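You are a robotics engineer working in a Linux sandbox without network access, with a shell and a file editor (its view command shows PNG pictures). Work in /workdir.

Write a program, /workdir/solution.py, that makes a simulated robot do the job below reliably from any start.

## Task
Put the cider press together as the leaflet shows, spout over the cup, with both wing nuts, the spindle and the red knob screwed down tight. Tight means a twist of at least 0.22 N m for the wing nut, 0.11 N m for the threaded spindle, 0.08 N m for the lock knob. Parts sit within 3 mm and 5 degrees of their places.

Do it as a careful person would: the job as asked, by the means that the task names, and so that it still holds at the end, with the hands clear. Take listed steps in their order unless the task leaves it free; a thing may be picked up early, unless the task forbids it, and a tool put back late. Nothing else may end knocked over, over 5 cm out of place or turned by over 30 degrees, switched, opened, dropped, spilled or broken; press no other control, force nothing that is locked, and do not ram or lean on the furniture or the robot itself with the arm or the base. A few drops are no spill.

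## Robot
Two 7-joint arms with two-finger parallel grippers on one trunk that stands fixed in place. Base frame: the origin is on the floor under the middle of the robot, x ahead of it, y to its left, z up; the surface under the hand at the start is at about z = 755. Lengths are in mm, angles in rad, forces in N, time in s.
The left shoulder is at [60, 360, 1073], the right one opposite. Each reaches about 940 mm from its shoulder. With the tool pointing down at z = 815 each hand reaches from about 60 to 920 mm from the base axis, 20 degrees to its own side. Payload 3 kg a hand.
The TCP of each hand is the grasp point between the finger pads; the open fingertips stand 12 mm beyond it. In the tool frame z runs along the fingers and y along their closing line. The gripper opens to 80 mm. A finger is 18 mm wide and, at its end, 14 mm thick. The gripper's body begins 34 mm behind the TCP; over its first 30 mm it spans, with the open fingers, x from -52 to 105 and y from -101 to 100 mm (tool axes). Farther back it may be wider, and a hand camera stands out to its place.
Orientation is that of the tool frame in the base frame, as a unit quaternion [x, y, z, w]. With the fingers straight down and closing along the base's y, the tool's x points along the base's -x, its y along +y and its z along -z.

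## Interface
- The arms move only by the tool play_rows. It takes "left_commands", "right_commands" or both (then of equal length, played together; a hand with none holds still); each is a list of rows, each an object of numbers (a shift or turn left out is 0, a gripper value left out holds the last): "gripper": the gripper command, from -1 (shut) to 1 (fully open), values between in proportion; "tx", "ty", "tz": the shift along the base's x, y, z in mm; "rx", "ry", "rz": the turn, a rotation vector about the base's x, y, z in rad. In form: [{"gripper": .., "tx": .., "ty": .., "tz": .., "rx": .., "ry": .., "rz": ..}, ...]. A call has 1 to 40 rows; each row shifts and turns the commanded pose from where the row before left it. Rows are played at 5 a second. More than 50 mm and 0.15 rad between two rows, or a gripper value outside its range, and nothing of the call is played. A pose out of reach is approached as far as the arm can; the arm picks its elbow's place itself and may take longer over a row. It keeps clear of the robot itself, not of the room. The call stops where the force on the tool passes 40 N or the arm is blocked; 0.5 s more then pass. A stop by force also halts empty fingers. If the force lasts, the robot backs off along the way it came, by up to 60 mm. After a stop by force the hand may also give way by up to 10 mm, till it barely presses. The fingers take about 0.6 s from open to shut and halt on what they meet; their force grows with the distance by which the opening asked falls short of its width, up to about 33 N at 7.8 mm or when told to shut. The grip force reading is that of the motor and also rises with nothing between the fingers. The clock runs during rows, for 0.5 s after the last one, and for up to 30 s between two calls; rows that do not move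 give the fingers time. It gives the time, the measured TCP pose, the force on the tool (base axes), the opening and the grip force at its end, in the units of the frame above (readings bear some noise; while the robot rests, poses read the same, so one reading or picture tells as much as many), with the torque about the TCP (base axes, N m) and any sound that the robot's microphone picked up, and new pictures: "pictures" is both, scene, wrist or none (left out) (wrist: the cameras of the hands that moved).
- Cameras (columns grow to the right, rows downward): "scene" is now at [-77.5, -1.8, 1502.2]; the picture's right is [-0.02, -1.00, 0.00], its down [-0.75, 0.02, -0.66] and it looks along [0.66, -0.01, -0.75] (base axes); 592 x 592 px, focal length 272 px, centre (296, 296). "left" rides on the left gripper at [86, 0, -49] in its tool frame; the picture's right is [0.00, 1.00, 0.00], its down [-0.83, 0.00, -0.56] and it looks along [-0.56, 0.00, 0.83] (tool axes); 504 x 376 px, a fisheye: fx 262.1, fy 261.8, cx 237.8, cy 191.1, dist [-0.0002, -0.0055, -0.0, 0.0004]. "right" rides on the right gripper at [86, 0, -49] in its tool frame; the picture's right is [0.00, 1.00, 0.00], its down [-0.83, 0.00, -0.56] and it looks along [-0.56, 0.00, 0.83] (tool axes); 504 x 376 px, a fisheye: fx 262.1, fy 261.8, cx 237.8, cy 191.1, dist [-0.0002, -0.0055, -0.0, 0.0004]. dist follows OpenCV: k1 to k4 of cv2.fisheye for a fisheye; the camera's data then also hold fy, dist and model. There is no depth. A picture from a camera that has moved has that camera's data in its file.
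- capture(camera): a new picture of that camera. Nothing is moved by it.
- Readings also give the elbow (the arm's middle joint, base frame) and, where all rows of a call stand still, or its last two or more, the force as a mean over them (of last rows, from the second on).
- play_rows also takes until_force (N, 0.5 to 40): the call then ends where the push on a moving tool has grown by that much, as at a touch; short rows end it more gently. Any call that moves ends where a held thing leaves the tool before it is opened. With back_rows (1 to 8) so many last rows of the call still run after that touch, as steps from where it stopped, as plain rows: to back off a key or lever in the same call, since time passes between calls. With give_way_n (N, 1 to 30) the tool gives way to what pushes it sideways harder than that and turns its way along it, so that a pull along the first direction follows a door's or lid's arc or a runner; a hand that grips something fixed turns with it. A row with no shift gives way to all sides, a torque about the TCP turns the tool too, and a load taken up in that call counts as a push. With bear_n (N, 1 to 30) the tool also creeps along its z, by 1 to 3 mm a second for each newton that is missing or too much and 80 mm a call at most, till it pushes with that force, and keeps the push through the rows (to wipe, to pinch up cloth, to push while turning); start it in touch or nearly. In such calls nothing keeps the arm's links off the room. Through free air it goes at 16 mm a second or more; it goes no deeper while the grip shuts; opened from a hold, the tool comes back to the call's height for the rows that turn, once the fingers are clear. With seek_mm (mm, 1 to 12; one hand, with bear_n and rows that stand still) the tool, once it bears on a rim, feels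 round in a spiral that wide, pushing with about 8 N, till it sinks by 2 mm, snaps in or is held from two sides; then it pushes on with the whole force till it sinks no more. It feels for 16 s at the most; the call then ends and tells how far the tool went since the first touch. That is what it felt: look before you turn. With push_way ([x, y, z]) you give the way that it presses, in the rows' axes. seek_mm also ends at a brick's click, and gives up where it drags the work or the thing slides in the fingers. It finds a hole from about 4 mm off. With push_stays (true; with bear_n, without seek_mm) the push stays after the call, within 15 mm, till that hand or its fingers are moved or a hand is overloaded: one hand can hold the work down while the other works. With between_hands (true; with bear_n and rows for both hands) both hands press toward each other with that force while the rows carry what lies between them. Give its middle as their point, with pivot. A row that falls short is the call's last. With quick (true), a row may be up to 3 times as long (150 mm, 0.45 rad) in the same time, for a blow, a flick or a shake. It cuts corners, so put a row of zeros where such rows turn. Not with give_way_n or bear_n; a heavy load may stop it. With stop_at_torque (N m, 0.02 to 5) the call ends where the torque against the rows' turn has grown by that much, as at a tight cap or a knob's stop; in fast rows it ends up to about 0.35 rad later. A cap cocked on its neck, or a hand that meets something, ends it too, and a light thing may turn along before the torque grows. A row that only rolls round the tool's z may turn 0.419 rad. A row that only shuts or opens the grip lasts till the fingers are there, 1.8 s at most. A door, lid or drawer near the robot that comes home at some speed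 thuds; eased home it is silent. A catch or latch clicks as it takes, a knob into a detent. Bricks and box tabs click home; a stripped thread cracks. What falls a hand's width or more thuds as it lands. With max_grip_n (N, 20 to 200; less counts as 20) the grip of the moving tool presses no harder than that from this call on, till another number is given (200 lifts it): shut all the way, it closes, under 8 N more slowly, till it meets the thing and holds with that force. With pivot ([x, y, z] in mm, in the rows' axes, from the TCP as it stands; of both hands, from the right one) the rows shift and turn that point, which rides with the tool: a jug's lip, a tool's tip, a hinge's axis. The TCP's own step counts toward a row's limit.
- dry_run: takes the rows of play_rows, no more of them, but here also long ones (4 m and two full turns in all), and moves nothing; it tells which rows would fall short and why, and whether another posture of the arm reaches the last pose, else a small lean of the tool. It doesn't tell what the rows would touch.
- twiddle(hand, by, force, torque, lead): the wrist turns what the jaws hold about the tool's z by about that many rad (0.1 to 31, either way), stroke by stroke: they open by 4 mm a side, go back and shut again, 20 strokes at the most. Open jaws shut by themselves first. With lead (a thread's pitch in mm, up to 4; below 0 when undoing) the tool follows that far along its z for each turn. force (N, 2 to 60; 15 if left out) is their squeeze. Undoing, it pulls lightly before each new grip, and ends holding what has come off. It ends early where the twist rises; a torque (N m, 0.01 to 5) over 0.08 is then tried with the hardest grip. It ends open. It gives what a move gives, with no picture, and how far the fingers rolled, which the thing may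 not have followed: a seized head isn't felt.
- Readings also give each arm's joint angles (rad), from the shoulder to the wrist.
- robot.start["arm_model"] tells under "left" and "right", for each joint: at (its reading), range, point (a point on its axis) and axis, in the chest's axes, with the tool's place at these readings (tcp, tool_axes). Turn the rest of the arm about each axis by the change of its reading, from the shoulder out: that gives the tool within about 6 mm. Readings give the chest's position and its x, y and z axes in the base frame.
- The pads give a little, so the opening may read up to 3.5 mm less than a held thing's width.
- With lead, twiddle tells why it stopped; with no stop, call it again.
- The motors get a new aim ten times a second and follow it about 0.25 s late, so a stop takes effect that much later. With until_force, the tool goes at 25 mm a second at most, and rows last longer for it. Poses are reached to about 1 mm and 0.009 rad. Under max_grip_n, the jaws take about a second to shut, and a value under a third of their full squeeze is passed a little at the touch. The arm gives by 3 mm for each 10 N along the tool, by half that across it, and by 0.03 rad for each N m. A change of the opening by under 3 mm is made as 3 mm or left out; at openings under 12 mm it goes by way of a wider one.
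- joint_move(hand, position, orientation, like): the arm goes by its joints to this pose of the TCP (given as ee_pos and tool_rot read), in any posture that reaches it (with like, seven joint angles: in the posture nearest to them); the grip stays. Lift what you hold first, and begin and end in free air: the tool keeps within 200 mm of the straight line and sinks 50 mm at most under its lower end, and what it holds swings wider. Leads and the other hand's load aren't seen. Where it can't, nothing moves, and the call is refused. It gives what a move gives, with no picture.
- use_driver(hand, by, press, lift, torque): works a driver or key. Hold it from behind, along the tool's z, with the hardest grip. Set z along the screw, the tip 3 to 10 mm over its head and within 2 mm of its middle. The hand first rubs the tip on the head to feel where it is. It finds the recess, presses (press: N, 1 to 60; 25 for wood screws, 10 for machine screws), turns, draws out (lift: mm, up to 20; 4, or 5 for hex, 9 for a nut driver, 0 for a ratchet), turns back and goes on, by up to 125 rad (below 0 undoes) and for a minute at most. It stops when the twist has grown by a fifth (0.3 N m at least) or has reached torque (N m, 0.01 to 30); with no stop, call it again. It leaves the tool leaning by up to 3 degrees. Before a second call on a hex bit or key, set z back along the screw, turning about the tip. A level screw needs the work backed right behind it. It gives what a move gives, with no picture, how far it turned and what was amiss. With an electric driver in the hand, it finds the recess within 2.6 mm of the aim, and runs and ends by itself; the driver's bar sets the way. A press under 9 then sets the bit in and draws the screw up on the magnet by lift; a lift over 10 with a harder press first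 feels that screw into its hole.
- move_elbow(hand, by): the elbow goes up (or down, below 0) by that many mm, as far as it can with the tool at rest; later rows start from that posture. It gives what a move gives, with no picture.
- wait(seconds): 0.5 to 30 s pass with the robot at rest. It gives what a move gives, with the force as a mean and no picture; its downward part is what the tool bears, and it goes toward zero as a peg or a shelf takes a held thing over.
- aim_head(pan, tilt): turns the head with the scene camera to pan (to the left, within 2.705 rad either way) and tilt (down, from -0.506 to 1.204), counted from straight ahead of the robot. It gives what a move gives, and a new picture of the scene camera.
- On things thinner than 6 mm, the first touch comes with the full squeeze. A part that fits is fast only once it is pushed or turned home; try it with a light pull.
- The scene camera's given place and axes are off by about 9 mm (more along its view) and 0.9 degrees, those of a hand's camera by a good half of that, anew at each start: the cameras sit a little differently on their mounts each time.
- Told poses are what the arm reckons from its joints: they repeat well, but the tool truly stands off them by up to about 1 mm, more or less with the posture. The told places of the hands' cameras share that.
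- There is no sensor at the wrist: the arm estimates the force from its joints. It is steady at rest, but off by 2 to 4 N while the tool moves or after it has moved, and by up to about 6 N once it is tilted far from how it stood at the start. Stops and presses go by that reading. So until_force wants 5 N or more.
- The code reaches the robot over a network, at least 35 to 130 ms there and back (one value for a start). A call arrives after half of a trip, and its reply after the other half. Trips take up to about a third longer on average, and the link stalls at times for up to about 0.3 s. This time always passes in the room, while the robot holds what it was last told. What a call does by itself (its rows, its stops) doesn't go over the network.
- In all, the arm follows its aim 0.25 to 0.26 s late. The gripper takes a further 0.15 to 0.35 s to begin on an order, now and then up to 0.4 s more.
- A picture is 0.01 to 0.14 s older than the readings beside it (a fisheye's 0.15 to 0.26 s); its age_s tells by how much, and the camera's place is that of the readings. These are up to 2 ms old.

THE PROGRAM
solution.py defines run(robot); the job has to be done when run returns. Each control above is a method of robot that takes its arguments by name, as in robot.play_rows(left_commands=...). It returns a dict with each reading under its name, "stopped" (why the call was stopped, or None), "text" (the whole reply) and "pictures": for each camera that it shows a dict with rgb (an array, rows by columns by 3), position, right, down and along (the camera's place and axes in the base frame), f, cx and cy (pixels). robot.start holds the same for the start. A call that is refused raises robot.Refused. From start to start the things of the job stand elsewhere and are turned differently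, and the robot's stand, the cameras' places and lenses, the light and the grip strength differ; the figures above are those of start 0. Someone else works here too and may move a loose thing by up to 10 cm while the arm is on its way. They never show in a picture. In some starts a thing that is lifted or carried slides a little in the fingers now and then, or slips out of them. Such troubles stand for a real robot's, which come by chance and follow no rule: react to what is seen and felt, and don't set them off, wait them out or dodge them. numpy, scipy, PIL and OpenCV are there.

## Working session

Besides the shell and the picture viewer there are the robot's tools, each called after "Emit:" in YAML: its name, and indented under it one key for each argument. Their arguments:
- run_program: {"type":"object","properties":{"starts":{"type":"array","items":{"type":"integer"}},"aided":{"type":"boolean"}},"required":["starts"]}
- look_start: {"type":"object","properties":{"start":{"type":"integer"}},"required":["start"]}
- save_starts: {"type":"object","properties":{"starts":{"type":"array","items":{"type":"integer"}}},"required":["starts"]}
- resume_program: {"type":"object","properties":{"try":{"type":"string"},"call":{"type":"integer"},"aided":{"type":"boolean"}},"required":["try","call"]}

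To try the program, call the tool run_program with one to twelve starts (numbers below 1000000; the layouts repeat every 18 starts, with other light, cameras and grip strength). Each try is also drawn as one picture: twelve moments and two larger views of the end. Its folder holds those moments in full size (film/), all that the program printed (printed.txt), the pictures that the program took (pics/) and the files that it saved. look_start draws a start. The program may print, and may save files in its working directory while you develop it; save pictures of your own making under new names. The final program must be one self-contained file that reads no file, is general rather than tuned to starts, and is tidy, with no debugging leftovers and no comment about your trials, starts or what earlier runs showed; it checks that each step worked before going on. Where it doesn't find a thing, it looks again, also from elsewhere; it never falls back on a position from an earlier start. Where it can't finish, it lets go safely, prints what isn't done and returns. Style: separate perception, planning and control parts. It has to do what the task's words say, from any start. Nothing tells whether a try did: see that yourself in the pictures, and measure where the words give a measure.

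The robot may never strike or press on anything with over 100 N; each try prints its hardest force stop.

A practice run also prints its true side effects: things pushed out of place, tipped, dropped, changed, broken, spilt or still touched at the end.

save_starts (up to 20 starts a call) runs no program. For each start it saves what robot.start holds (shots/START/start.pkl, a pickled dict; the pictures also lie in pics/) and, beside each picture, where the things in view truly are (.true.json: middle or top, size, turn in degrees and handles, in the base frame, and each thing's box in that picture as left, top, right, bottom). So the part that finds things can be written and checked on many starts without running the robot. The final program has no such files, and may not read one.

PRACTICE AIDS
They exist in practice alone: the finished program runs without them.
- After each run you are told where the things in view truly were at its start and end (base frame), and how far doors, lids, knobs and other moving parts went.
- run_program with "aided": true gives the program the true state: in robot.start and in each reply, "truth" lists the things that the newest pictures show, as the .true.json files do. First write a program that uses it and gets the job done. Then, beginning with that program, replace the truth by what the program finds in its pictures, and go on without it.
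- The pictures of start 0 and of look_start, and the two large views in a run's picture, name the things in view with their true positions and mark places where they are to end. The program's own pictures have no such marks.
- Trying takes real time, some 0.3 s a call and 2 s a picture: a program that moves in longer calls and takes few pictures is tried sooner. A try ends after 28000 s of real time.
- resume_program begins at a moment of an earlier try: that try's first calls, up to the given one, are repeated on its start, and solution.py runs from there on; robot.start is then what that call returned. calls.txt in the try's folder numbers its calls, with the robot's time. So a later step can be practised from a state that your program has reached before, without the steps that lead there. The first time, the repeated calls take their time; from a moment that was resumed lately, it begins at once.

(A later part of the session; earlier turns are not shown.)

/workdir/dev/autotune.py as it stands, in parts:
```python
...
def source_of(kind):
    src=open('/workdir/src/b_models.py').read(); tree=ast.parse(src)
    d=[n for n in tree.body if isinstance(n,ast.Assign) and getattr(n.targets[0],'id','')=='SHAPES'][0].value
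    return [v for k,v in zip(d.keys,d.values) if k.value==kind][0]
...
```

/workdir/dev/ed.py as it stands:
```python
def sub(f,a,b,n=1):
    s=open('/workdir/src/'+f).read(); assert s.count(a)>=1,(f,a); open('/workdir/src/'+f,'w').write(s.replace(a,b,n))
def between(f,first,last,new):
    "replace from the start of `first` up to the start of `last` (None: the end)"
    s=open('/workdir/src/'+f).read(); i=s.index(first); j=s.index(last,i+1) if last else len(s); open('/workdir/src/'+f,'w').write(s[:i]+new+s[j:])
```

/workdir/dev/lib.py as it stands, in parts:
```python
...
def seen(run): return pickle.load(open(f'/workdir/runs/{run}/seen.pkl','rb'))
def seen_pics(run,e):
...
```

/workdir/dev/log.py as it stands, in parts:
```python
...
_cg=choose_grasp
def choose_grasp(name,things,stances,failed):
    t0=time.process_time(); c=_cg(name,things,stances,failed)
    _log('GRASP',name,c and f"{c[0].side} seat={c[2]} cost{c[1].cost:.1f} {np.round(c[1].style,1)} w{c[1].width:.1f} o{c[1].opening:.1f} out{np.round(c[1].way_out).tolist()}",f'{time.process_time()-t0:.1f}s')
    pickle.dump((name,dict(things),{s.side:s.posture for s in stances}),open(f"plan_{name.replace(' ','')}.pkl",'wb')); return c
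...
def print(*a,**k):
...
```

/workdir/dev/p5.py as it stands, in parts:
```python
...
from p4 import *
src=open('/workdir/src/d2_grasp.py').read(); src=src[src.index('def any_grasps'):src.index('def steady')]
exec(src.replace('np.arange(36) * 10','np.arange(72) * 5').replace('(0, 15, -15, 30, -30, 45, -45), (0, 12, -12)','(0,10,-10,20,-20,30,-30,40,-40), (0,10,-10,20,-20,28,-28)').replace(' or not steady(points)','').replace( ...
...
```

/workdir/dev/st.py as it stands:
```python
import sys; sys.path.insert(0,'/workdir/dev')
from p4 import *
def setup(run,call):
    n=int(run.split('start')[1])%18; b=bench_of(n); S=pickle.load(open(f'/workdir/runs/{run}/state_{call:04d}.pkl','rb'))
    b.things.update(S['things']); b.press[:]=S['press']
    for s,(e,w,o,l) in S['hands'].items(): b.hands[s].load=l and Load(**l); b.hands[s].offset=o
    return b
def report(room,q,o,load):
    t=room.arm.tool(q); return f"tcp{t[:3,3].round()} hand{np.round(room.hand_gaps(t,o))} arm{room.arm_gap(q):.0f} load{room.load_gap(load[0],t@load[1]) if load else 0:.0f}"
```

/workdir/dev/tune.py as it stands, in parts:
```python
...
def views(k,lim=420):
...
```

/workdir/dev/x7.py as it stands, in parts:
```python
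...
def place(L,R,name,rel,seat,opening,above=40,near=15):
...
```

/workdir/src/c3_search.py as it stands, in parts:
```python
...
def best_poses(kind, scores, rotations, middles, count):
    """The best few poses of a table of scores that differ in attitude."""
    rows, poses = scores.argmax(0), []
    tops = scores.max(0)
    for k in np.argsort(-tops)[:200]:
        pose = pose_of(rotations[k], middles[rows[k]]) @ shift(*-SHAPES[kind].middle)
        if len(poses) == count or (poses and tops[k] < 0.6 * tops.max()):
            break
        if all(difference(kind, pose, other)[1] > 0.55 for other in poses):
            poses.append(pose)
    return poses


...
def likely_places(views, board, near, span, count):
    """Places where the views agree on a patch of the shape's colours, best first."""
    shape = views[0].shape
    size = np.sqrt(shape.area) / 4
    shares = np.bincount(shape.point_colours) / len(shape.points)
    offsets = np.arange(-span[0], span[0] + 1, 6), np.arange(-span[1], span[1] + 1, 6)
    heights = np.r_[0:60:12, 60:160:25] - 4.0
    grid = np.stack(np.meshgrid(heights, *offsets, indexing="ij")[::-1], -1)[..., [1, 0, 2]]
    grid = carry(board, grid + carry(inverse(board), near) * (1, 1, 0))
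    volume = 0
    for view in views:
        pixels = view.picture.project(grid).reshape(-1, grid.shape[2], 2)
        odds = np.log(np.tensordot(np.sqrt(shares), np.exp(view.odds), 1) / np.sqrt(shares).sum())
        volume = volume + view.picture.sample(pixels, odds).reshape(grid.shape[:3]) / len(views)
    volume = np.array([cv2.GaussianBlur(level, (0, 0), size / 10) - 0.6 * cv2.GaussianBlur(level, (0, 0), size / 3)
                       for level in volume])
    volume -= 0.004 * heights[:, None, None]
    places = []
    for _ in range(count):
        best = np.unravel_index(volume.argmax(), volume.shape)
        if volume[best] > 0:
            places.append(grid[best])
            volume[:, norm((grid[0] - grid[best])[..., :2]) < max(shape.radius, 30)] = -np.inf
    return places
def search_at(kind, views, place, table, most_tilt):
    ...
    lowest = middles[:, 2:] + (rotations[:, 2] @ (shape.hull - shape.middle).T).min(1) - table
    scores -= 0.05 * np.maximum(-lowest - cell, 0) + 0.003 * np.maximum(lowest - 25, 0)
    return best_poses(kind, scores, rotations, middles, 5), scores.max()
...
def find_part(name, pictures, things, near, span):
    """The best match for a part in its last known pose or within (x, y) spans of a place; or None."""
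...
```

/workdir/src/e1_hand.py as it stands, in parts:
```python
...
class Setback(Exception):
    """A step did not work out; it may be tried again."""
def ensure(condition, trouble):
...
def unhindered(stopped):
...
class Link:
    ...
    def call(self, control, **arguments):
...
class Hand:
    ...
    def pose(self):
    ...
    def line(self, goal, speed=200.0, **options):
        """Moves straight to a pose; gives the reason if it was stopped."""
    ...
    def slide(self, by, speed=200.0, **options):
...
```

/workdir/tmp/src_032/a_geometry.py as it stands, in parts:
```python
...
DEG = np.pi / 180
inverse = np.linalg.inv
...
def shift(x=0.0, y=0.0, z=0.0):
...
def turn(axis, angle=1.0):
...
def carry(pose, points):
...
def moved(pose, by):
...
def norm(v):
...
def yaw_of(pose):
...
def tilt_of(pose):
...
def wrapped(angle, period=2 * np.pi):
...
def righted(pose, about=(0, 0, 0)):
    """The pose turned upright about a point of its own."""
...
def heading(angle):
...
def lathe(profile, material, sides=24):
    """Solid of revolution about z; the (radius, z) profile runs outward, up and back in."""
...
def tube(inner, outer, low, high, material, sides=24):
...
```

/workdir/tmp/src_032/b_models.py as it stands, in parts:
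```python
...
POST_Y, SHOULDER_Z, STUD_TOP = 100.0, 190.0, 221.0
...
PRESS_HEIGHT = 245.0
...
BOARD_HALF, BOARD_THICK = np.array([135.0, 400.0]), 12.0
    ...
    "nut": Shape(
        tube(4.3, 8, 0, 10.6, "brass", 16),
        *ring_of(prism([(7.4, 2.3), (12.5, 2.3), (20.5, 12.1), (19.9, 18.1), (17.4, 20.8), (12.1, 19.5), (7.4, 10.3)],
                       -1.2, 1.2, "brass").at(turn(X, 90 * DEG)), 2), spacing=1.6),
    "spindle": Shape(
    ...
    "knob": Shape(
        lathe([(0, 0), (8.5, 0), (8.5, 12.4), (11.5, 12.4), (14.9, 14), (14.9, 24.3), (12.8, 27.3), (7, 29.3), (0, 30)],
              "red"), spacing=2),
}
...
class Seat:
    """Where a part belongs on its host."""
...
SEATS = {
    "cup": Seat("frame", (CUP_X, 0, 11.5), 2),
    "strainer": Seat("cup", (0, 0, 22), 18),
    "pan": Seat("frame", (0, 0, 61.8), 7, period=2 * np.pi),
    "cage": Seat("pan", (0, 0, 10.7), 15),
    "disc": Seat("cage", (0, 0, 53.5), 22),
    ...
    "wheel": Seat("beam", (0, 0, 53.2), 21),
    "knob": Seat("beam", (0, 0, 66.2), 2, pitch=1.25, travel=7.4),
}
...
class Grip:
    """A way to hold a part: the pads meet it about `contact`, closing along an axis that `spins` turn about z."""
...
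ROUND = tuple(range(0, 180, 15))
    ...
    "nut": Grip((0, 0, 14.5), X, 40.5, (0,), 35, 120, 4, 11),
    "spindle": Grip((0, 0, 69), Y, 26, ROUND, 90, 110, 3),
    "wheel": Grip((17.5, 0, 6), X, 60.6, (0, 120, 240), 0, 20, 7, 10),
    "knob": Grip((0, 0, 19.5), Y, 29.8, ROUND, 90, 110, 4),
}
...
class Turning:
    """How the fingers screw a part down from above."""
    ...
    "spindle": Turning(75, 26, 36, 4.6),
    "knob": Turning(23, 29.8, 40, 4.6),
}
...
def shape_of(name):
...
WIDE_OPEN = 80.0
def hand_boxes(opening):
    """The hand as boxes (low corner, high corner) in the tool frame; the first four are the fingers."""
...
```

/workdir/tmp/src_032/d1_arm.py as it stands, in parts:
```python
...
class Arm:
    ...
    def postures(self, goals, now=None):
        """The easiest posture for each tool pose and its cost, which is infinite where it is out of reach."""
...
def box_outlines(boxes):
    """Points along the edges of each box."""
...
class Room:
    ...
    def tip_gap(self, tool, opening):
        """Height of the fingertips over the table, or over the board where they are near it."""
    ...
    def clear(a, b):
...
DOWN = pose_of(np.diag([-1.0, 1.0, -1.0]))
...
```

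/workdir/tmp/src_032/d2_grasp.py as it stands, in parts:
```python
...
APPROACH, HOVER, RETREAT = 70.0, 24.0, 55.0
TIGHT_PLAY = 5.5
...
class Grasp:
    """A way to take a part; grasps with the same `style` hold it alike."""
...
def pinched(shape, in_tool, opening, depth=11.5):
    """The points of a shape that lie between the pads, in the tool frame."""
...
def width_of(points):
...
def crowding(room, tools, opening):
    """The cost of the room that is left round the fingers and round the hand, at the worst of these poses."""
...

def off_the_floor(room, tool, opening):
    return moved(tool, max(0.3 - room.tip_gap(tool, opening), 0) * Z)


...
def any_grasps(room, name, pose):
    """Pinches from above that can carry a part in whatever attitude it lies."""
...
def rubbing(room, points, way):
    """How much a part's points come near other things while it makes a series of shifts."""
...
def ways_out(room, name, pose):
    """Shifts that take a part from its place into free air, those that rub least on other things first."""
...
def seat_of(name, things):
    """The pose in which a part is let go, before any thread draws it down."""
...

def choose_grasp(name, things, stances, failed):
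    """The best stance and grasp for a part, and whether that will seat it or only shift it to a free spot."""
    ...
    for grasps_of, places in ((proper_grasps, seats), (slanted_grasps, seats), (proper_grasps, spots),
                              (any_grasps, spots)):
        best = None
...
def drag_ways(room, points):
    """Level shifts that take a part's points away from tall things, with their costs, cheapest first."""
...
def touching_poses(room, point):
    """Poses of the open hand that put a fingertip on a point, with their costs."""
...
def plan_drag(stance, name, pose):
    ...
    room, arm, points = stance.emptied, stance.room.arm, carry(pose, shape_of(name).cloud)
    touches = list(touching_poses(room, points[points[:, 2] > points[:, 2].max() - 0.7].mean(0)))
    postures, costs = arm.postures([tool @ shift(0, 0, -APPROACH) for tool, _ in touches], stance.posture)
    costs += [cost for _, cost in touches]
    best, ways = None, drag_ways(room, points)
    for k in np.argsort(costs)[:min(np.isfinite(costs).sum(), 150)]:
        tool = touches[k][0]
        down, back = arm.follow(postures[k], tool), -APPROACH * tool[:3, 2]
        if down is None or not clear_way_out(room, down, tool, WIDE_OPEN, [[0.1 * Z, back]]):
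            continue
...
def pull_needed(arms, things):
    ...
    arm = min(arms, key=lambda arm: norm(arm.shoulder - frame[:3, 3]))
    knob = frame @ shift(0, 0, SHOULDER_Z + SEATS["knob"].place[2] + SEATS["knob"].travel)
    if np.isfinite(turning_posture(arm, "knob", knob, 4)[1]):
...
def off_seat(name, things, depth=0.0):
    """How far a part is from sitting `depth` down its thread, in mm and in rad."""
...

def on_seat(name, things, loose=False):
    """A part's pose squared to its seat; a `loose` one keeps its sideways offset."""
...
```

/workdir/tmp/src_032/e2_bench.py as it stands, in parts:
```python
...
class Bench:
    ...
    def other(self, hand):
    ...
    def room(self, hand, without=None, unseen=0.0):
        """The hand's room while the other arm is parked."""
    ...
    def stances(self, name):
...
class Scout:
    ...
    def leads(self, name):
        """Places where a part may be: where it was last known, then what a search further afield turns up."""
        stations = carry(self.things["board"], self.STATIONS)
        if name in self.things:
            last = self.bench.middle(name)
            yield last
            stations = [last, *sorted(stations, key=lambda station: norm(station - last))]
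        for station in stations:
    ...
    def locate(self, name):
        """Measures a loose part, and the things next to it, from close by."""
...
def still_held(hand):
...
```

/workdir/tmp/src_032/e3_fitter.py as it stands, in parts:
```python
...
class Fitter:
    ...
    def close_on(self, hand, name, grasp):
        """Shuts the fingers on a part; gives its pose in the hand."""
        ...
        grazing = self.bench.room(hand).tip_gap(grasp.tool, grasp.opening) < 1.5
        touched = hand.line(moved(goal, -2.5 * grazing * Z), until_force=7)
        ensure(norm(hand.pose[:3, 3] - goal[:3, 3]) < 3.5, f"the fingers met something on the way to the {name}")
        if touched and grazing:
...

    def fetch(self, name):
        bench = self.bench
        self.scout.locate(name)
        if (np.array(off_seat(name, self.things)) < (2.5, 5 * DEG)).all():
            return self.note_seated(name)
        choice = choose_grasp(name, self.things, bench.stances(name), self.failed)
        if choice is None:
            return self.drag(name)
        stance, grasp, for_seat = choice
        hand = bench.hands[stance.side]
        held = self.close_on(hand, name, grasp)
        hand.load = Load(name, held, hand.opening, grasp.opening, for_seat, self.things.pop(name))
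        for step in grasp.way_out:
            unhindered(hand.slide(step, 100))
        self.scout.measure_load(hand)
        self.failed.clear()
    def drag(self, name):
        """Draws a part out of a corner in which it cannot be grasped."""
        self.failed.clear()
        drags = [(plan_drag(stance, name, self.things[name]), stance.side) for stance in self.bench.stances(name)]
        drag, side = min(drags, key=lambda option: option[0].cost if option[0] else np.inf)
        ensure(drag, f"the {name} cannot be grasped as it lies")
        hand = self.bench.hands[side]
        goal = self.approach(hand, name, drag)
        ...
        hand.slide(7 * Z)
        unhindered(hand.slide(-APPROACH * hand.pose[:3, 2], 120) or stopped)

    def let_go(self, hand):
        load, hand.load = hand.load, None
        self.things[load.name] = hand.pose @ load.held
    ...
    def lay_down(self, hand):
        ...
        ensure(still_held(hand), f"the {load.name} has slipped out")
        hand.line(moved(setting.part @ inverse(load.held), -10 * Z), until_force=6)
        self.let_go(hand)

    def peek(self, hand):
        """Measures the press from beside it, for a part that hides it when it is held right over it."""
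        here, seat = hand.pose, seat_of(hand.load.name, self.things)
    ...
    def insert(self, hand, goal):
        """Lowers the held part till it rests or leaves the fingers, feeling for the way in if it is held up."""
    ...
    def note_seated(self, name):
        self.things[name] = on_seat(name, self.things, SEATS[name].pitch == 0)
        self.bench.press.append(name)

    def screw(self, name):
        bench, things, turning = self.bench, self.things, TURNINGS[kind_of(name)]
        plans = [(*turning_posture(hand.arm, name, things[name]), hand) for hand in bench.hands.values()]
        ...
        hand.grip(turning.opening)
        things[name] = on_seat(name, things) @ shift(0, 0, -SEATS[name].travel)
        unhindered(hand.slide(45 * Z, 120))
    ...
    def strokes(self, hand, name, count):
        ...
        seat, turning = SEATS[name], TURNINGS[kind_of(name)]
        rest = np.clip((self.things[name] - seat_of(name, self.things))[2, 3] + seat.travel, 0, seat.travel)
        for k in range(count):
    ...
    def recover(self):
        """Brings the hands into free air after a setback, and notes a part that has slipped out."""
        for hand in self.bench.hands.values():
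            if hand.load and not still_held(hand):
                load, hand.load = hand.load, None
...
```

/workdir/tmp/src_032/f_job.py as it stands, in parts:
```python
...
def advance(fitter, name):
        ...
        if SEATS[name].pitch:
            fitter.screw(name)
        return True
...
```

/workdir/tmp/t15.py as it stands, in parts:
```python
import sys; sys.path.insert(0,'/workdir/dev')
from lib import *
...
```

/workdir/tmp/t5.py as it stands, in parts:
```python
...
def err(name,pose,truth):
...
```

View /workdir/tmp/a.png

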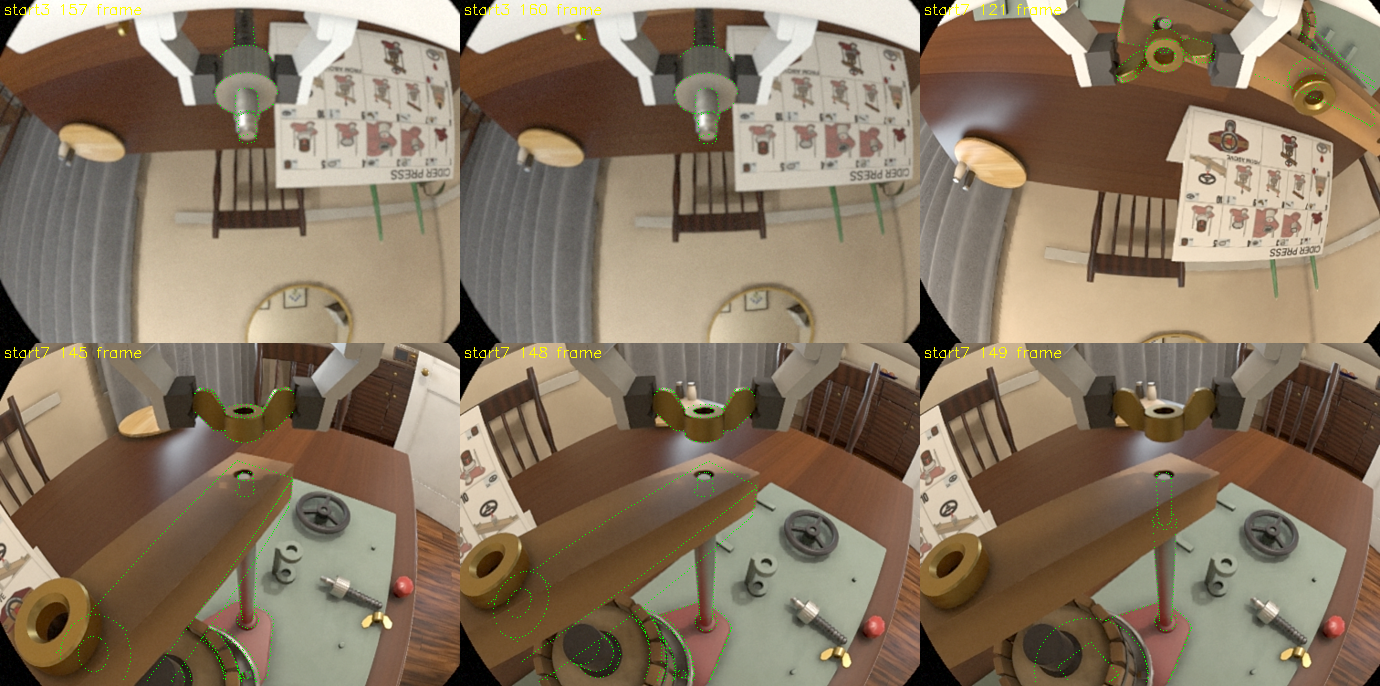

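```bash
cd /workdir; python3 - <<'E'
import sys; sys.path.insert(0,'/workdir/dev')
from ed import *
sub('b_models.py','tube(4.3, 8, 0, 10.6, "brass", 16)','tube(4.5, 8.2, 0, 11, "brass", 16)')
sub('b_models.py','-1.2, 1.2, "brass")','-1.6, 1.6, "brass")')
sub('b_models.py','''        lathe([(0, 0), (8.5, 0), (8.5, 12.4), (11.5, 12.4), (14.9, 14), (14.9, 24.3), (12.8, 27.3), (7, 29.3), (0, 30)],
              "red"), spacing=2),''','''        lathe([(0, 0), (9, 0), (9, 12), (11.5, 12), (15, 13), (15, 24.3), (12.8, 27.3), (7, 29.3), (0, 30)], "red"),
        spacing=2),''')
sub('b_models.py','Seat("beam", (0, 0, 66.2), 2,','Seat("wheel", (0, 0, 13), 2,')
sub('b_models.py','"knob": Grip((0, 0, 19.5), Y, 29.8,','"knob": Grip((0, 0, 19.5), Y, 30,')
sub('b_models.py','Turning(23, 29.8,','Turning(23, 30,')
sub('d2_grasp.py','SHOULDER_Z + SEATS["knob"].place[2] + SEATS["knob"].travel)','SHOULDER_Z + SEATS["wheel"].place[2] + SEATS["knob"].place[2] + SEATS["knob"].travel)')
E
grep -n "SHOULDER_Z + SEATS" src/d2_grasp.py; sed -i 's/^  ev(); .*/  ev(r=8.2,h=11,b=4.5,t=1.6); sys.exit()/' tmp/t15.py; python3 tmp/t15.py; grep -E "find nut 1|GRASP nut 1" runs/032_start3/log.txt | cut -c1-150; python3 dev/v.py 460 032/3:$(grep -E "find nut 1" runs/032_start3/log.txt | sed -n 2p | sed 's/.*\[\([0-9]*\)\] find.*/\1/')
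```

```text
344:    knob = frame @ shift(0, 0, SHOULDER_Z + SEATS["wheel"].place[2] + SEATS["knob"].place[2] + SEATS["knob"].travel)
{'r': 8.2, 'h': 11, 'b': 4.5, 't': 1.6} [0.2  0.11 0.44 0.63 1.09] [0.76 0.57 0.72 0.09 0.64]
  48.2 [9] find nut 1 p[0, 1, 2, 3, 4, 5, 6, 7] [569.2 -59.7 764. ] y176.7 t90.0 c1.7 e0.52 s1.0 err[ 0.2  0.3 -1. ] tilt87 3.5s
 346.0 [101] find nut 1 p[62, 63] [568.8 -59.4 764.1] y172.2 t88.0 c1.2 e0.53 s1.1 err[-0.2  0.6 -0.9] tilt87 1.9s
 346.0 GRASP nut 1 None 2.1s
 379.8 [102] find nut 1 p[64, 65] [568.5 -59.1 764.4] y172.4 t86.0 c1.3 e0.55 s1.1 err[-0.5  0.9 -0.6] tilt87 2.0s
 379.8 GRASP nut 1 None 2.4s
 417.6 [103] find nut 1 p[66, 67] [569.  -59.6 764. ] y172.1 t89.0 c1.2 e0.52 s1.1 err[-0.   0.4 -1. ] tilt87 1.5s
 417.6 GRASP nut 1 None 2.0s
 451.2 [104] find nut 1 p[68, 69] [568.4 -59.3 764.1] y171.8 t88.0 c1.2 e0.56 s1.1 err[-0.6  0.7 -0.9] tilt87 1.7s
 451.2 GRASP nut 1 None 2.1s
 484.2 [105] find nut 1 p[70, 71] [568.8 -59.3 764.4] y172.4 t86.0 c1.3 e0.55 s1.1 err[-0.2  0.7 -0.6] tilt87 1.8s
 484.2 GRASP nut 1 None 2.1s
 520.8 [106] find nut 1 p[72, 73] [569.  -59.5 763.9] y172.0 t89.0 c1.9 e0.67 s1.0 err[-0.   0.5 -1.1] tilt87 1.9s
 520.8 GRASP nut 1 None 2.1s
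 556.8 [107] find nut 1 p[74, 75] [568.5 -59.3 764.9] y172.1 t83.1 c1.2 e0.56 s1.1 err[-0.5  0.7 -0.1] tilt87 2.0s
 556.8 GRASP nut 1 right seat=False cost10.9 [  5.3 -19.2   0.    0. ] w11.2 o22.2 out[[0.0, 0.0, 85.0]] 2.7s
 593.8 [111] find nut 1 p[79, 80] [617.1 128.  775.7] y-136.9 t90.0 c1.9 e0.59 s1.1 err[ 0.1 -1.   0.7] tilt90 1.9s
 593.8 GRASP nut 1 left seat=True cost8.1 [-90   1   0] w39.8 o51.5 out[[0.0, 0.0, 73.0]] 0.7s
```

View /workdir/tmp/a.png

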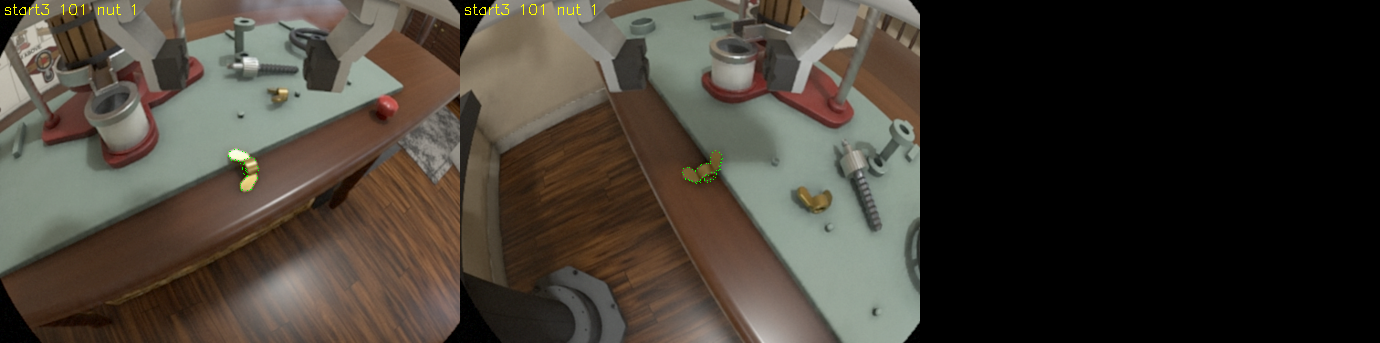

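```bash
cd /workdir; cat > tmp/t17.py <<'E'
import sys; sys.path.insert(0,'/workdir/dev')
from st import *
b=setup('032_start3',239); T=b.things; S=seen('032_start3')
for k in (101,102,103,104,105,106):
    T['nut 1']=S[k]['pose']; st=stances(b,'nut 1'); t0=time.time()
    G=list(any_grasps(st[0].room,'nut 1',T['nut 1'])); 
    ok=[g for g in G if any(np.isfinite(crowding(st[0].room,[g.tool],o)) for o in (g.opening,g.width+TIGHT_PLAY))]
    c=choose_grasp('nut 1',T,st,[])
    print(k,len(G),len(ok),c and (c[0].side,c[2],np.round(c[1].style,1),round(c[1].width,1),round(c[1].cost,1)),'%.1f'%(time.time()-t0))
print(carry(inverse(T['board']),carry(T['nut 1'],[(0,0,5),(20,0,15),(-20,0,15)])))
E
python3 tmp/t17.py
```

```text
101 0 0 None 3.0
102 0 0 None 3.1
103 0 0 None 3.0
104 0 0 None 3.0
105 0 0 None 3.0
106 0 0 None 3.0
[[-147.91  -93.39   -3.84]
 [-165.16  -80.86  -10.59]
 [-127.99  -86.11    3.25]]
```

```bash
cd /workdir; cp src/d2_grasp.py tmp/d2_before.py; python3 - <<'E'
import sys; sys.path.insert(0,'/workdir/dev')
from ed import *
between('d2_grasp.py','def any_grasps(room, name, pose):','def rubbing(','''def any_grasps(room, name, pose, most_doubt=0.0):
    """Pinches from above that can carry a part in whatever attitude it lies."""
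    shape = shape_of(name)
    cloud = carry(pose, shape.points)
    along = pose[:3, 2] if abs(pose[2, 2]) < 0.9 else pose[:3, 0]
    yaws = np.arctan2(along[1], along[0]) + np.arange(36) * 10 * DEG
    aside = np.array([0, 0.15, -0.15, 0.4, -0.4, 0.65, -0.65, 0.9, -0.9]) * shape.radius
    for yaw, offset, lean, slant in itertools.product(yaws, aside, (0, 15, -15, 30, -30, 45, -45), (0, 12, -12)):
        middle = cloud.mean(0) + offset * heading(yaw)
        heights = cloud[abs((cloud - middle) @ heading(yaw)) < 9, 2]
        if not len(heights):
            continue
        tool = shift(*middle[:2], max(heights.mean(), heights.max() - 28)) @ turn(Z, yaw) @ DOWN
        tool = tool @ turn(X, slant * DEG) @ turn(Y, lean * DEG) @ shift(0, 0, -4)
        points = pinched(shape, inverse(tool) @ pose, 4 * shape.radius)
        width = width_of(points)
        if not 2 < width < WIDE_OPEN - TIGHT_PLAY or wobble(points) > most_doubt:
            continue
        opening = min(width + 11, WIDE_OPEN)
        tool = off_the_floor(room, tool @ shift(0, points[:, 1].min() + width / 2), width + TIGHT_PLAY)
        held = inverse(tool) @ pose
        points = pinched(shape, held, opening, 10)
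        if abs(width_of(points) - width) < 1.5:
            narrowest = min(width_of(pinched(shape, shift(*by) @ held, opening, 10)) for by in (4 * X, -4 * X, 1.5 * Z))
            doubt = wobble(points) + 0.3 * max(width - 0.8 - narrowest, 0)
            cost = 0.15 * abs(offset) + 0.04 * abs(lean) + 0.15 * abs(slant) + 0.1 * abs(width - 12) + 10 * doubt
            if narrowest > 2 and doubt <= most_doubt:
                yield Grasp(tool, held, width, opening, cost, (yaw, offset, lean, slant))


def wobble(points):
    """How much pads that shut on these points would narrow their grip by turning them a little."""
    x, y, z = points.T
    turned = [np.ptp(y + 0.12 * way) for way in (x, -x)] + [np.ptp(y + 0.12 * way) + 0.9 for way in (z, -z)]
    return max(np.ptp(y) - 0.1 - min(turned), 0)


''')
E
cat > tmp/t17.py <<'E'
import sys; sys.path.insert(0,'/workdir/dev')
from st import *
b=setup('032_start3',239); T=b.things; S=seen('032_start3')
for k in (101,104):
    T['nut 1']=S[k]['pose']; st=stances(b,'nut 1'); t0=time.time()
    G=list(any_grasps(st[0].room,'nut 1',T['nut 1'],1.5)); 
    ok=[g for g in G if any(np.isfinite(crowding(st[0].room,[g.tool],o)) for o in (g.opening,g.width+TIGHT_PLAY))]
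    print(k,len(G),len(ok),'%.1f'%(time.time()-t0))
    for g in sorted(ok,key=lambda g:g.cost)[:6]: y,o,l,s=g.style; print('  ',np.round([y/DEG,o,l,s]),'w%.1f cost%.1f doubt%.2f'%(g.width,g.cost,(g.cost-(.15*abs(o)+.04*abs(l)+.15*abs(s)+.1*abs(g.width-12)))/10),g.held[:3,3],g.tool[2,3].round(1))
E
python3 tmp/t17.py
```

```text
101 108 62 1.5
   [133.  19.   0.   0.] w12.0 cost6.7 doubt0.38 [24.73  1.64  4.22] 767.9
   [313. -19.   0.   0.] w12.0 cost6.7 doubt0.38 [-24.73  -1.64   4.22] 767.9
   [153.  14.   0.   0.] w16.6 cost8.5 doubt0.59 [16.84  6.39  4.22] 767.9
   [333. -14.   0.   0.] w16.6 cost8.5 doubt0.59 [-16.84  -6.39   4.22] 767.9
   [403.  14.   0.   0.] w11.7 cost10.8 doubt0.86 [20.36  1.8  16.23] 779.9
   [363. -14.  30.   0.] w23.0 cost10.8 doubt0.64 [-12.63 -12.07   0.92] 770.8
104 122 75 1.5
   [133.  19.   0.   0.] w12.0 cost6.7 doubt0.38 [24.73  1.62  4.23] 767.9
   [313. -19.   0.   0.] w12.0 cost6.7 doubt0.38 [-24.73  -1.62   4.23] 767.9
   [333. -14.   0.   0.] w16.6 cost8.5 doubt0.60 [-16.84  -6.37   4.23] 767.9
   [153.  14.   0.   0.] w16.6 cost8.5 doubt0.60 [16.84  6.37  4.23] 767.9
   [363. -14.  30.   0.] w23.0 cost10.8 doubt0.64 [-12.64 -12.07   0.93] 770.8
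   [163.   9.   0.   0.] w19.2 cost11.0 doubt0.90 [10.07  8.15  4.23] 767.9
```

```bash
cd /workdir; python3 - <<'E'
import sys; sys.path.insert(0,'/workdir/dev')
from ed import *
# search on top of other things
sub('c3_search.py','heights = np.r_[0:60:12, 60:160:25] - 4.0','heights = np.r_[0:60:12, 60:PRESS_HEIGHT + 60:22] - 4.0')
sub('c3_search.py','''    volume -= 0.004 * heights[:, None, None]
''','''    props = cKDTree(np.concatenate([carry(pose, other.cloud) for other, pose in views[0].others]))
    propped = np.isfinite(props.query(grid, distance_upper_bound=min(shape.radius, 30))[0])
    volume -= 0.004 * np.minimum(heights[:, None, None], np.where(propped, 80, np.inf))
''')
sub('c3_search.py','0.003 * np.maximum(lowest - 25, 0)','0.003 * np.clip(lowest - 25, 0, 60)')
sub('e2_bench.py','''        stations = carry(self.things["board"], self.STATIONS)
''','''        stations = [*carry(self.things["board"], self.STATIONS), carry(self.things["frame"], SHOULDER_Z * Z)]
''')
sub('e2_bench.py','key=lambda station: norm(station - last))]','key=lambda station: norm((station - last)[:2]))]')
# perched parts
sub('d2_grasp.py','''def off_the_floor(room, tool, opening):
    return moved(tool, max(0.3 - room.tip_gap(tool, opening), 0) * Z)
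''','''def off_the_floor(room, tool, opening, perch=-np.inf):
    """The tool pose, raised as far as the fingertips need to clear the floor, or the height of a perch."""
    tips = carry(tool, box_outlines(hand_boxes(opening)[:2]))
    return moved(tool, max(0.3 - room.tip_gap(tool, opening), perch + 1.5 - tips[:, 2].min(), 0) * Z)
''')
sub('d2_grasp.py','''    along = pose[:3, 2] if abs(pose[2, 2]) < 0.9 else pose[:3, 0]
    yaws''','''    perch = cloud[:, 2].min() if cloud[:, 2].min() > room.floor + 2 * BOARD_THICK else -np.inf
    along = pose[:3, 2] if abs(pose[2, 2]) < 0.9 else pose[:3, 0]
    yaws''')
sub('d2_grasp.py','+ width / 2), width + TIGHT_PLAY)','+ width / 2), width + TIGHT_PLAY, perch)')
sub('d2_grasp.py','def choose_grasp(name, things, stances, failed):','def choose_grasp(name, things, stances, failed, most_doubt=0.0):')
sub('d2_grasp.py','(any_grasps, spots)):','(partial(any_grasps, most_doubt=most_doubt), spots)):')
sub('d2_grasp.py','''    touches = list(touching_poses(room, points[points[:, 2] > points[:, 2].max() - 0.7].mean(0)))
''','''    best, ways = None, drag_ways(room, points)
    if not ways or points[:, 2].min() > room.floor + 2 * BOARD_THICK:
        return None
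    touches = list(touching_poses(room, points[points[:, 2] > points[:, 2].max() - 0.7].mean(0)))
''')
sub('d2_grasp.py','''    best, ways = None, drag_ways(room, points)
    for k in np.argsort''','''    for k in np.argsort''')
between('e3_fitter.py','    def fetch(self, name):','        hand = bench.hands[stance.side]\n        held = self.close_on(hand, name, grasp)','''    def fetch(self, name):
        """Takes a part up, or does what has to come before that."""
        bench, things = self.bench, self.things
        self.scout.locate(name)
        if (np.array(off_seat(name, things, depth_on_thread(name, things))) < (2.5, 5 * DEG)).all():
            return self.note_seated(name)
        choice = choose_grasp(name, things, bench.stances(name), self.failed)
        if choice is None and self.drag(name):
            return
        choice = choice or choose_grasp(name, things, bench.stances(name), self.failed, most_doubt=1.2)
        if choice is None:
            self.failed.clear()
            raise Setback(f"the {name} cannot be grasped as it lies")
        stance, grasp, for_seat = choice
''')
sub('e3_fitter.py','for_seat, self.things.pop(name))','for_seat, things.pop(name))')
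sub('e3_fitter.py','''        """Draws a part out of a corner in which it cannot be grasped."""
        self.failed.clear()
''','''        """Draws a part out of a corner in which it cannot be grasped; gives whether there was a way to."""
''')
sub('e3_fitter.py','''        ensure(drag, f"the {name} cannot be grasped as it lies")
''','''        if drag is None:
            return False
''')
sub('e3_fitter.py','''        unhindered(hand.slide(-APPROACH * hand.pose[:3, 2], 120) or stopped)

    def let_go''','''        unhindered(hand.slide(-APPROACH * hand.pose[:3, 2], 120) or stopped)
        return True

    def let_go''')
between('d2_grasp.py','def on_seat(',None,'''def depth_on_thread(name, things):
    """How far down its thread a part would be at its height."""
    return np.clip((seat_of(name, things) - things[name])[2, 3], 0, SEATS[name].travel)


def on_seat(name, things, depth=0.0, loose=False):
    """A part's pose squared to its seat, `depth` down its thread; a `loose` one keeps its sideways offset."""
    seat, period = seat_of(name, things), SEATS[name].period
    off = inverse(seat) @ things[name]
    yaw = yaw_of(righted(off))
    aside = carry(off, shape_of(name).middle * Z)[:2] * loose
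    return seat @ shift(*aside, -depth) @ turn(Z, yaw - wrapped(yaw, period) if period else yaw)
''')
sub('e3_fitter.py','on_seat(name, self.things, SEATS[name].pitch == 0)','on_seat(name, self.things, depth_on_thread(name, self.things), SEATS[name].pitch == 0)')
sub('e3_fitter.py','on_seat(name, things) @ shift(0, 0, -SEATS[name].travel)','on_seat(name, things, SEATS[name].travel)')
sub('e3_fitter.py','rest = np.clip((self.things[name] - seat_of(name, self.things))[2, 3] + seat.travel, 0, seat.travel)','rest = seat.travel - depth_on_thread(name, self.things)')
E
sed -i 's/def choose_grasp(name,things,stances,failed):/def choose_grasp(name,things,stances,failed,most_doubt=0.0):/; s/c=_cg(name,things,stances,failed)/c=_cg(name,things,stances,failed,most_doubt)/' dev/log.py
grep -n "on_seat\|cloud.*others" src/*.py | cut -c1-170
cat > tmp/t18.py <<'E'
import sys; sys.path.insert(0,'/workdir/tmp')
from t5 import *
from st import setup,stances
run='032_start6'; S=seen(run); c=0
for k,e in enumerate(S):
    if k>211 and e['label']=='find' and c<5:
        c+=1; P=seen_pics(run,e); t0=time.time(); m=find_part(e['name'],P,e['things'],*e['args'])
        print(k,e['args'],m and (err('knob',m.pose,P[-1].truth),tilt_of(m.pose)/DEG,m.colour,m.edges),'%.1f'%(time.time()-t0))
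        if m and c<3:
            b=setup(run,767); b.things['knob']=m.pose; t0=time.time(); ch=choose_grasp('knob',b.things,stances(b,'knob'),[]); print(ch and (ch[0].side,ch[2],ch[1].style,ch[1].cost,ch[1].way_out),'%.1f'%(time.time()-t0))
E
python3 tmp/t18.py
```

```text
src/c3_search.py:170:    props = cKDTree(np.concatenate([carry(pose, other.cloud) for other, pose in views[0].others]))
src/c3_search.py:235:        tree.query(carry(place, other.cloud), distance_upper_bound=8)[0].min() < 8 for other, place in others)
src/d2_grasp.py:379:def on_seat(name, things, depth=0.0, loose=False):
src/e3_fitter.py:177:        self.things[name] = on_seat(name, self.things)
src/e3_fitter.py:182:        self.things[name] = on_seat(name, self.things, depth_on_thread(name, self.things), SEATS[name].pitch == 0)
src/e3_fitter.py:206:        things[name] = on_seat(name, things, SEATS[name].travel)
212 [array([ 751.97, -117.8 , 1045.47]), (120, 120)] ((array([ 1.42,  0.66, -1.16]), 121), 125.98751646423378, np.float64(1.8282782680398457), np.float64(0.5146282386632325)) 1.0
None 10.4
213 [array([ 820.43, -116.65,  869.93]), (120, 120)] ((array([ 10.49,  23.9 , -16.28]), 121), 89.88181845714462, np.float64(0.9418260767904884), np.float64(0.24194756857981167)) 2.8
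None 8.2
214 [array([ 751.97, -117.8 , 1045.47]), (170, 170)] ((array([ 0.92,  1.74, -1.54]), 121), 125.99349997985726, np.float64(1.7522026954771641), np.float64(0.6008106905188684)) 1.3
215 [array([ 823.99, -118.95,  766.88]), (170, 170)] None 0.4
216 [array([ 603.99, -118.93,  766.91]), (170, 170)] None 0.6
```

```bash
cd /workdir; python3 - <<'E'
import sys; sys.path.insert(0,'/workdir/dev')
from ed import *
sub('d2_grasp.py','''def off_the_floor(room, tool, opening, perch=-np.inf):
    """The tool pose, raised as far as the fingertips need to clear the floor, or the height of a perch."""
    tips = carry(tool, box_outlines(hand_boxes(opening)[:2]))
    return moved(tool, max(0.3 - room.tip_gap(tool, opening), perch + 1.5 - tips[:, 2].min(), 0) * Z)
''','''def off_the_floor(room, tool, opening):
    return moved(tool, max(0.3 - room.tip_gap(tool, opening), 0) * Z)
''')
sub('d2_grasp.py','''    perch = cloud[:, 2].min() if cloud[:, 2].min() > room.floor + 2 * BOARD_THICK else -np.inf
''','')
sub('d2_grasp.py',', width + TIGHT_PLAY, perch)',', width + TIGHT_PLAY)')
sub('d2_grasp.py','''def any_grasps(room, name, pose, most_doubt=0.0):
    """Pinches from above that can carry a part in whatever attitude it lies."""''','''def any_grasps(room, name, pose, daring=False):
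    """Pinches from above for a part in whatever attitude it lies; `daring` adds shallow and doubtful ones."""
    most_doubt, depths = (1.2, (28, 7, 3)) if daring else (0, (28,))''')
sub('d2_grasp.py','''    for yaw, offset, lean, slant in itertools.product(yaws, aside, (0, 15, -15, 30, -30, 45, -45), (0, 12, -12)):
''','''    leans, slants = (0, 15, -15, 30, -30, 45, -45), (0, 12, -12)
    for yaw, offset, lean, slant, depth in itertools.product(yaws, aside, leans, slants, depths):
''')
sub('d2_grasp.py','heights.max() - 28))','heights.max() - depth))')
sub('d2_grasp.py','''            cost = 0.15 * abs(offset) + 0.04 * abs(lean) + 0.15 * abs(slant) + 0.1 * abs(width - 12) + 10 * doubt
''','''            cost = 0.15 * abs(offset) + 0.04 * abs(lean) + 0.15 * abs(slant) + 0.1 * abs(width - 12) + 7 / depth
''')
sub('d2_grasp.py','yield Grasp(tool, held, width, opening, cost, (yaw, offset, lean, slant))','yield Grasp(tool, held, width, opening, cost + 10 * doubt, (yaw, offset, lean, slant, depth))')
sub('d2_grasp.py','failed, most_doubt=0.0):','failed, daring=False):')
sub('d2_grasp.py','partial(any_grasps, most_doubt=most_doubt)','partial(any_grasps, daring=daring)')
sub('e3_fitter.py','most_doubt=1.2','daring=True')
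E
sed -i 's/most_doubt=0.0):/daring=False):/; s/failed,most_doubt)/failed,daring)/' dev/log.py
sed -i "s/stances(b,'knob'),\[\])/stances(b,'knob'),[],True)/; s/c<5/c<1/" tmp/t18.py; cat >> tmp/t18.py <<'E'
room=b.room(b.hands['right']); G=list(any_grasps(room,'knob',b.things['knob'],True)); ok=[g for g in G if np.isfinite(crowding(room,[g.tool],g.width+TIGHT_PLAY))]
print(len(G),len(ok)); P,C=room.arm.postures([g.tool@shift(0,0,-70) for g in ok]); print(np.isfinite(C).sum())
print(ways_out(b.room(b.hands['right'],'knob'),'knob',b.things['knob']))
E
python3 tmp/t18.py
```

```text
212 [array([ 751.97, -117.8 , 1045.47]), (120, 120)] ((array([ 1.42,  0.66, -1.16]), 121), 125.98751646423378, np.float64(1.8282782680398457), np.float64(0.5146282386632325)) 0.9
('right', False, (np.float64(1.889723170363063), np.float64(2.6687419089760254), 0, 0, 7), np.float64(8.325729540161154), [array([ 0.,  0., 55.])]) 45.0
12036 1584
1021
[[array([ 0.,  0., 55.])], [array([0., 0., 8.]), array([-17.32, -10.  ,   0.  ]), array([ 0.,  0., 55.])], [array([0., 0., 8.]), array([17.32, 10.  ,  0.  ]), array([ 0.,  0., 55.])], [array([0., 0., 8.]), array([-20.,   0.,   0.]), array([ 0.,  0., 55.])]]
```

```bash
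cd /workdir; for s in 3 6 12 14 16 17; do awk -v s=$s '/== (fetch|seat|screw|lay_down|drag|draw)/{st=$3" "$4" "$5} /limit at 40 N/&&/#/{ if($0 !~ /join/){print s, st, "|", substr(prev,1,150); print "      ", substr($0,1,140)} } /#[0-9]+ /{prev=$0}' runs/032_start$s/log.txt; done | sed 's/  */ /g'
```

```text
3 fetch nut 2 | 774.8 #421 play r [ 6.8 12.6 -37.4] -> [ 632. -149.7 810.6] F[ 0.7 -1. -1.9] Tz-0.01 o50.0 q7=1.58
 778.2 #424 play r [ 4.7 9.3 -31. ] until_force -> [ 637.2 -140.9 781.6] F[ 0. -0.4 -0.4] Tz0.06 o50.0 q7=1.55 stops so far: 1, the h
6 fetch nut 1 | 458.7 #317 play l [ 0.2 0. -40. ] -> [613.3 44.2 809.7] F[0.5 1.1 0.4] Tz0.01 o51.2 q7=-1.54
 461.9 #320 play l [ -0.2 -0.1 -32.4] R [-0. 0. -0.5] until_force -> [613. 44.4 779.1] F[-0.3 0.6 0.1] Tz0.21 o51.2 q7=-1.54 stops
6 fetch nut 2 | 619.4 #428 play r [ -0.1 -0.1 -32.4] until_force -> [ 589.6 -267.1 778.5] F[0.7 2.6 5. ] Tz0.1 o52.5 q7=-0.17 stops so far: 1, the hardest at 40 
 620.4 #429 play r -> [ 590. -267.1 778.6] F[2.6 1. 1.6] Tz0.06 o49.8 q7=-0.17 left_mean force: [1.42, 0.54, -2.14] right_mean force: [
12 fetch nut 1 | 390.3 #258 play l [ 0.6 0.2 -33.1] until_force -> [619.8 189. 779.3] F[0.7 0.2 3.5] Tz0.09 o51.0 q7=-2.89
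 391.2 #259 play l -> [619.9 188.7 779.4] F[ 2.6 -0.1 0.8] Tz-0.03 o47.7 q7=-2.88 left_mean force: [-0.58, 1.21, 5.37] right_mean force: 
14 fetch nut 1 | 345.3 #245 play r [ 0.1 -0.2 -39.6] R [ 0.1 -0.1 -0.9] -> [ 603.8 -234.5 810.2] F[-0.4 1.6 2.3] Tz0.06 o51.0 q7=-0.17
 348.6 #248 play r [ 0.8 -0.1 -32.6] until_force -> [ 604.7 -234.9 779.6] F[-1. 1.4 0.8] Tz-0.03 o50.9 q7=-0.18 stops so far: 1, the
16 draw_frame (call 90) | 216.9 #95 play r [ 16.1 -1.1 -37.4] -> [649.2 -20.3 810.5] F[-2.4 -0.2 -0.9] Tz0.14 o80.1 q7=0.87
 220.2 #98 play r [ 10.9 0.6 -31. ] R [0.3 0.4 0.5] until_force -> [658.5 -19.6 781.9] F[-2.7 0.1 0. ] Tz0.11 o80.1 q7=0.86 stops so f
16 fetch spindle (call | 1003.7 #668 play r [ 6.9 1.7 -39.8] -> [ 548.7 -190.3 804.2] F[-0.5 -0.8 -0.7] Tz0.27 o41.4 q7=1.21 stops so far: 2, the hardest at 40 N
 1007.0 #671 play r [ 6.7 1.2 -31.3] until_force -> [ 555.5 -188.4 774.4] F[-0.2 -0.8 -0.8] Tz0.1 o41.4 q7=1.20 stops so far: 3, the ha
17 fetch nut 1 | 479.6 #336 play l [ -0.4 -0.1 -32.9] until_force -> [508.4 219.6 778.8] F[ 0.4 -0.4 5.3] Tz0.05 o51.2 q7=1.30
 480.5 #337 play l -> [508.3 219.5 778.9] F[-1.4 -0.3 -1. ] Tz0.01 o45.6 q7=1.29 left_mean force: [-0.66, 0.06, 7.97] right_mean force: [0
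```

```bash
cd /workdir; python3 - <<'E'
import sys; sys.path.insert(0,'/workdir/dev')
from ed import *
sub('b_models.py','"spindle": Grip((0, 0, 69), Y, 26, ROUND, 90, 110, 3)','"spindle": Grip((0, 0, 69), Y, 26, ROUND, 90, 90, 3)')
sub('e3_fitter.py','''        touched = hand.line(moved(goal, -2.5 * grazing * Z), until_force=7)
''','''        touched = hand.line(moved(goal, 3 * grazing * Z), until_force=7)
        if grazing and not touched:
            touched = hand.slide(-5.5 * Z, 7, until_force=7)
''')
sub('e3_fitter.py','''        hand.line(moved(setting.part @ inverse(load.held), -10 * Z), until_force=6)
''','''        hand.line(moved(setting.part @ inverse(load.held), -10 * Z), until_force=6)
        wide = min(load.opening + 25, WIDE_OPEN)  # so that a part that topples is not caught between the pads
        if np.isfinite(crowding(room, [moved(hand.pose, Z), hand.pose @ shift(0, 0, -RETREAT)], wide)):
            load.opening = wide
''')
sub('e3_fitter.py','''        for hand in self.bench.hands.values():
            if hand.load and not still_held(hand):''','''        self.bench.link.call("wait", seconds=1.0)
        for hand in self.bench.hands.values():
            if hand.load and not still_held(hand):''')
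sub('e3_fitter.py','''        if (np.array(off_seat(name, things, depth_on_thread(name, things))) < (2.5, 5 * DEG)).all():
''','''        depth = depth_on_thread(name, things)
        if (np.array(off_seat(name, things, depth)) < ((6, 12 * DEG) if depth > 2 else (2.5, 5 * DEG))).all():
''')
sub('e3_fitter.py','''    def screw(self, name):
''','''    def fasten(self, name):
        """Screws a part down; if that goes wrong, the press and the part have to be found anew."""
        try:
            self.screw(name)
        except Setback:
            self.bench.press.remove(name)
            self.bench.press_lost = True
            raise

    def screw(self, name):
''')
sub('f_job.py','fitter.screw(name)','fitter.fasten(name)')
E
(python3 dev/p4.py 0 1 2 4 5 6 7 8 > tmp/p4a.txt 2>&1 &  python3 dev/p4.py 10 12 13 14 15 16 17 > tmp/p4b.txt 2>&1; wait); cat tmp/p4a.txt tmp/p4b.txt
```

```text
0 nut 1:l slant 10|nut 2:r RELAYany 6|spindle:l slant 10 29s
1 nut 1:r RELAYany 9 24s
2 beam:r slant 7|nut 1:r 12|spindle:r way 13 18s
4 nut 1:r RELAYany 7|nut 2:r RELAYany 8|nut 2:l 10|spindle:r RELAYany 8 37s
5 beam:r slant 10|spindle:r way 11 18s
6 nut 1:r RELAYany 16|spindle:NONE 31s
7 nut 1:r slant 9|spindle:r 14 18s
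8 nut 2:r RELAYany 7|spindle:r slant 16 27s
10 beam:r slant 12|nut 1:l slant 9|spindle:r slant 9 17s
12 nut 1:r RELAYany 7|nut 2:l RELAYany 8 28s
13 nut 2:NONE 22s
14 spindle:NONE 24s
15  20s
16 nut 1:r RELAY 10|nut 2:NONE|spindle:r slant 10 23s
17 nut 1:r 14|spindle:r RELAYany 13|spindle:l slant 10 28s
```

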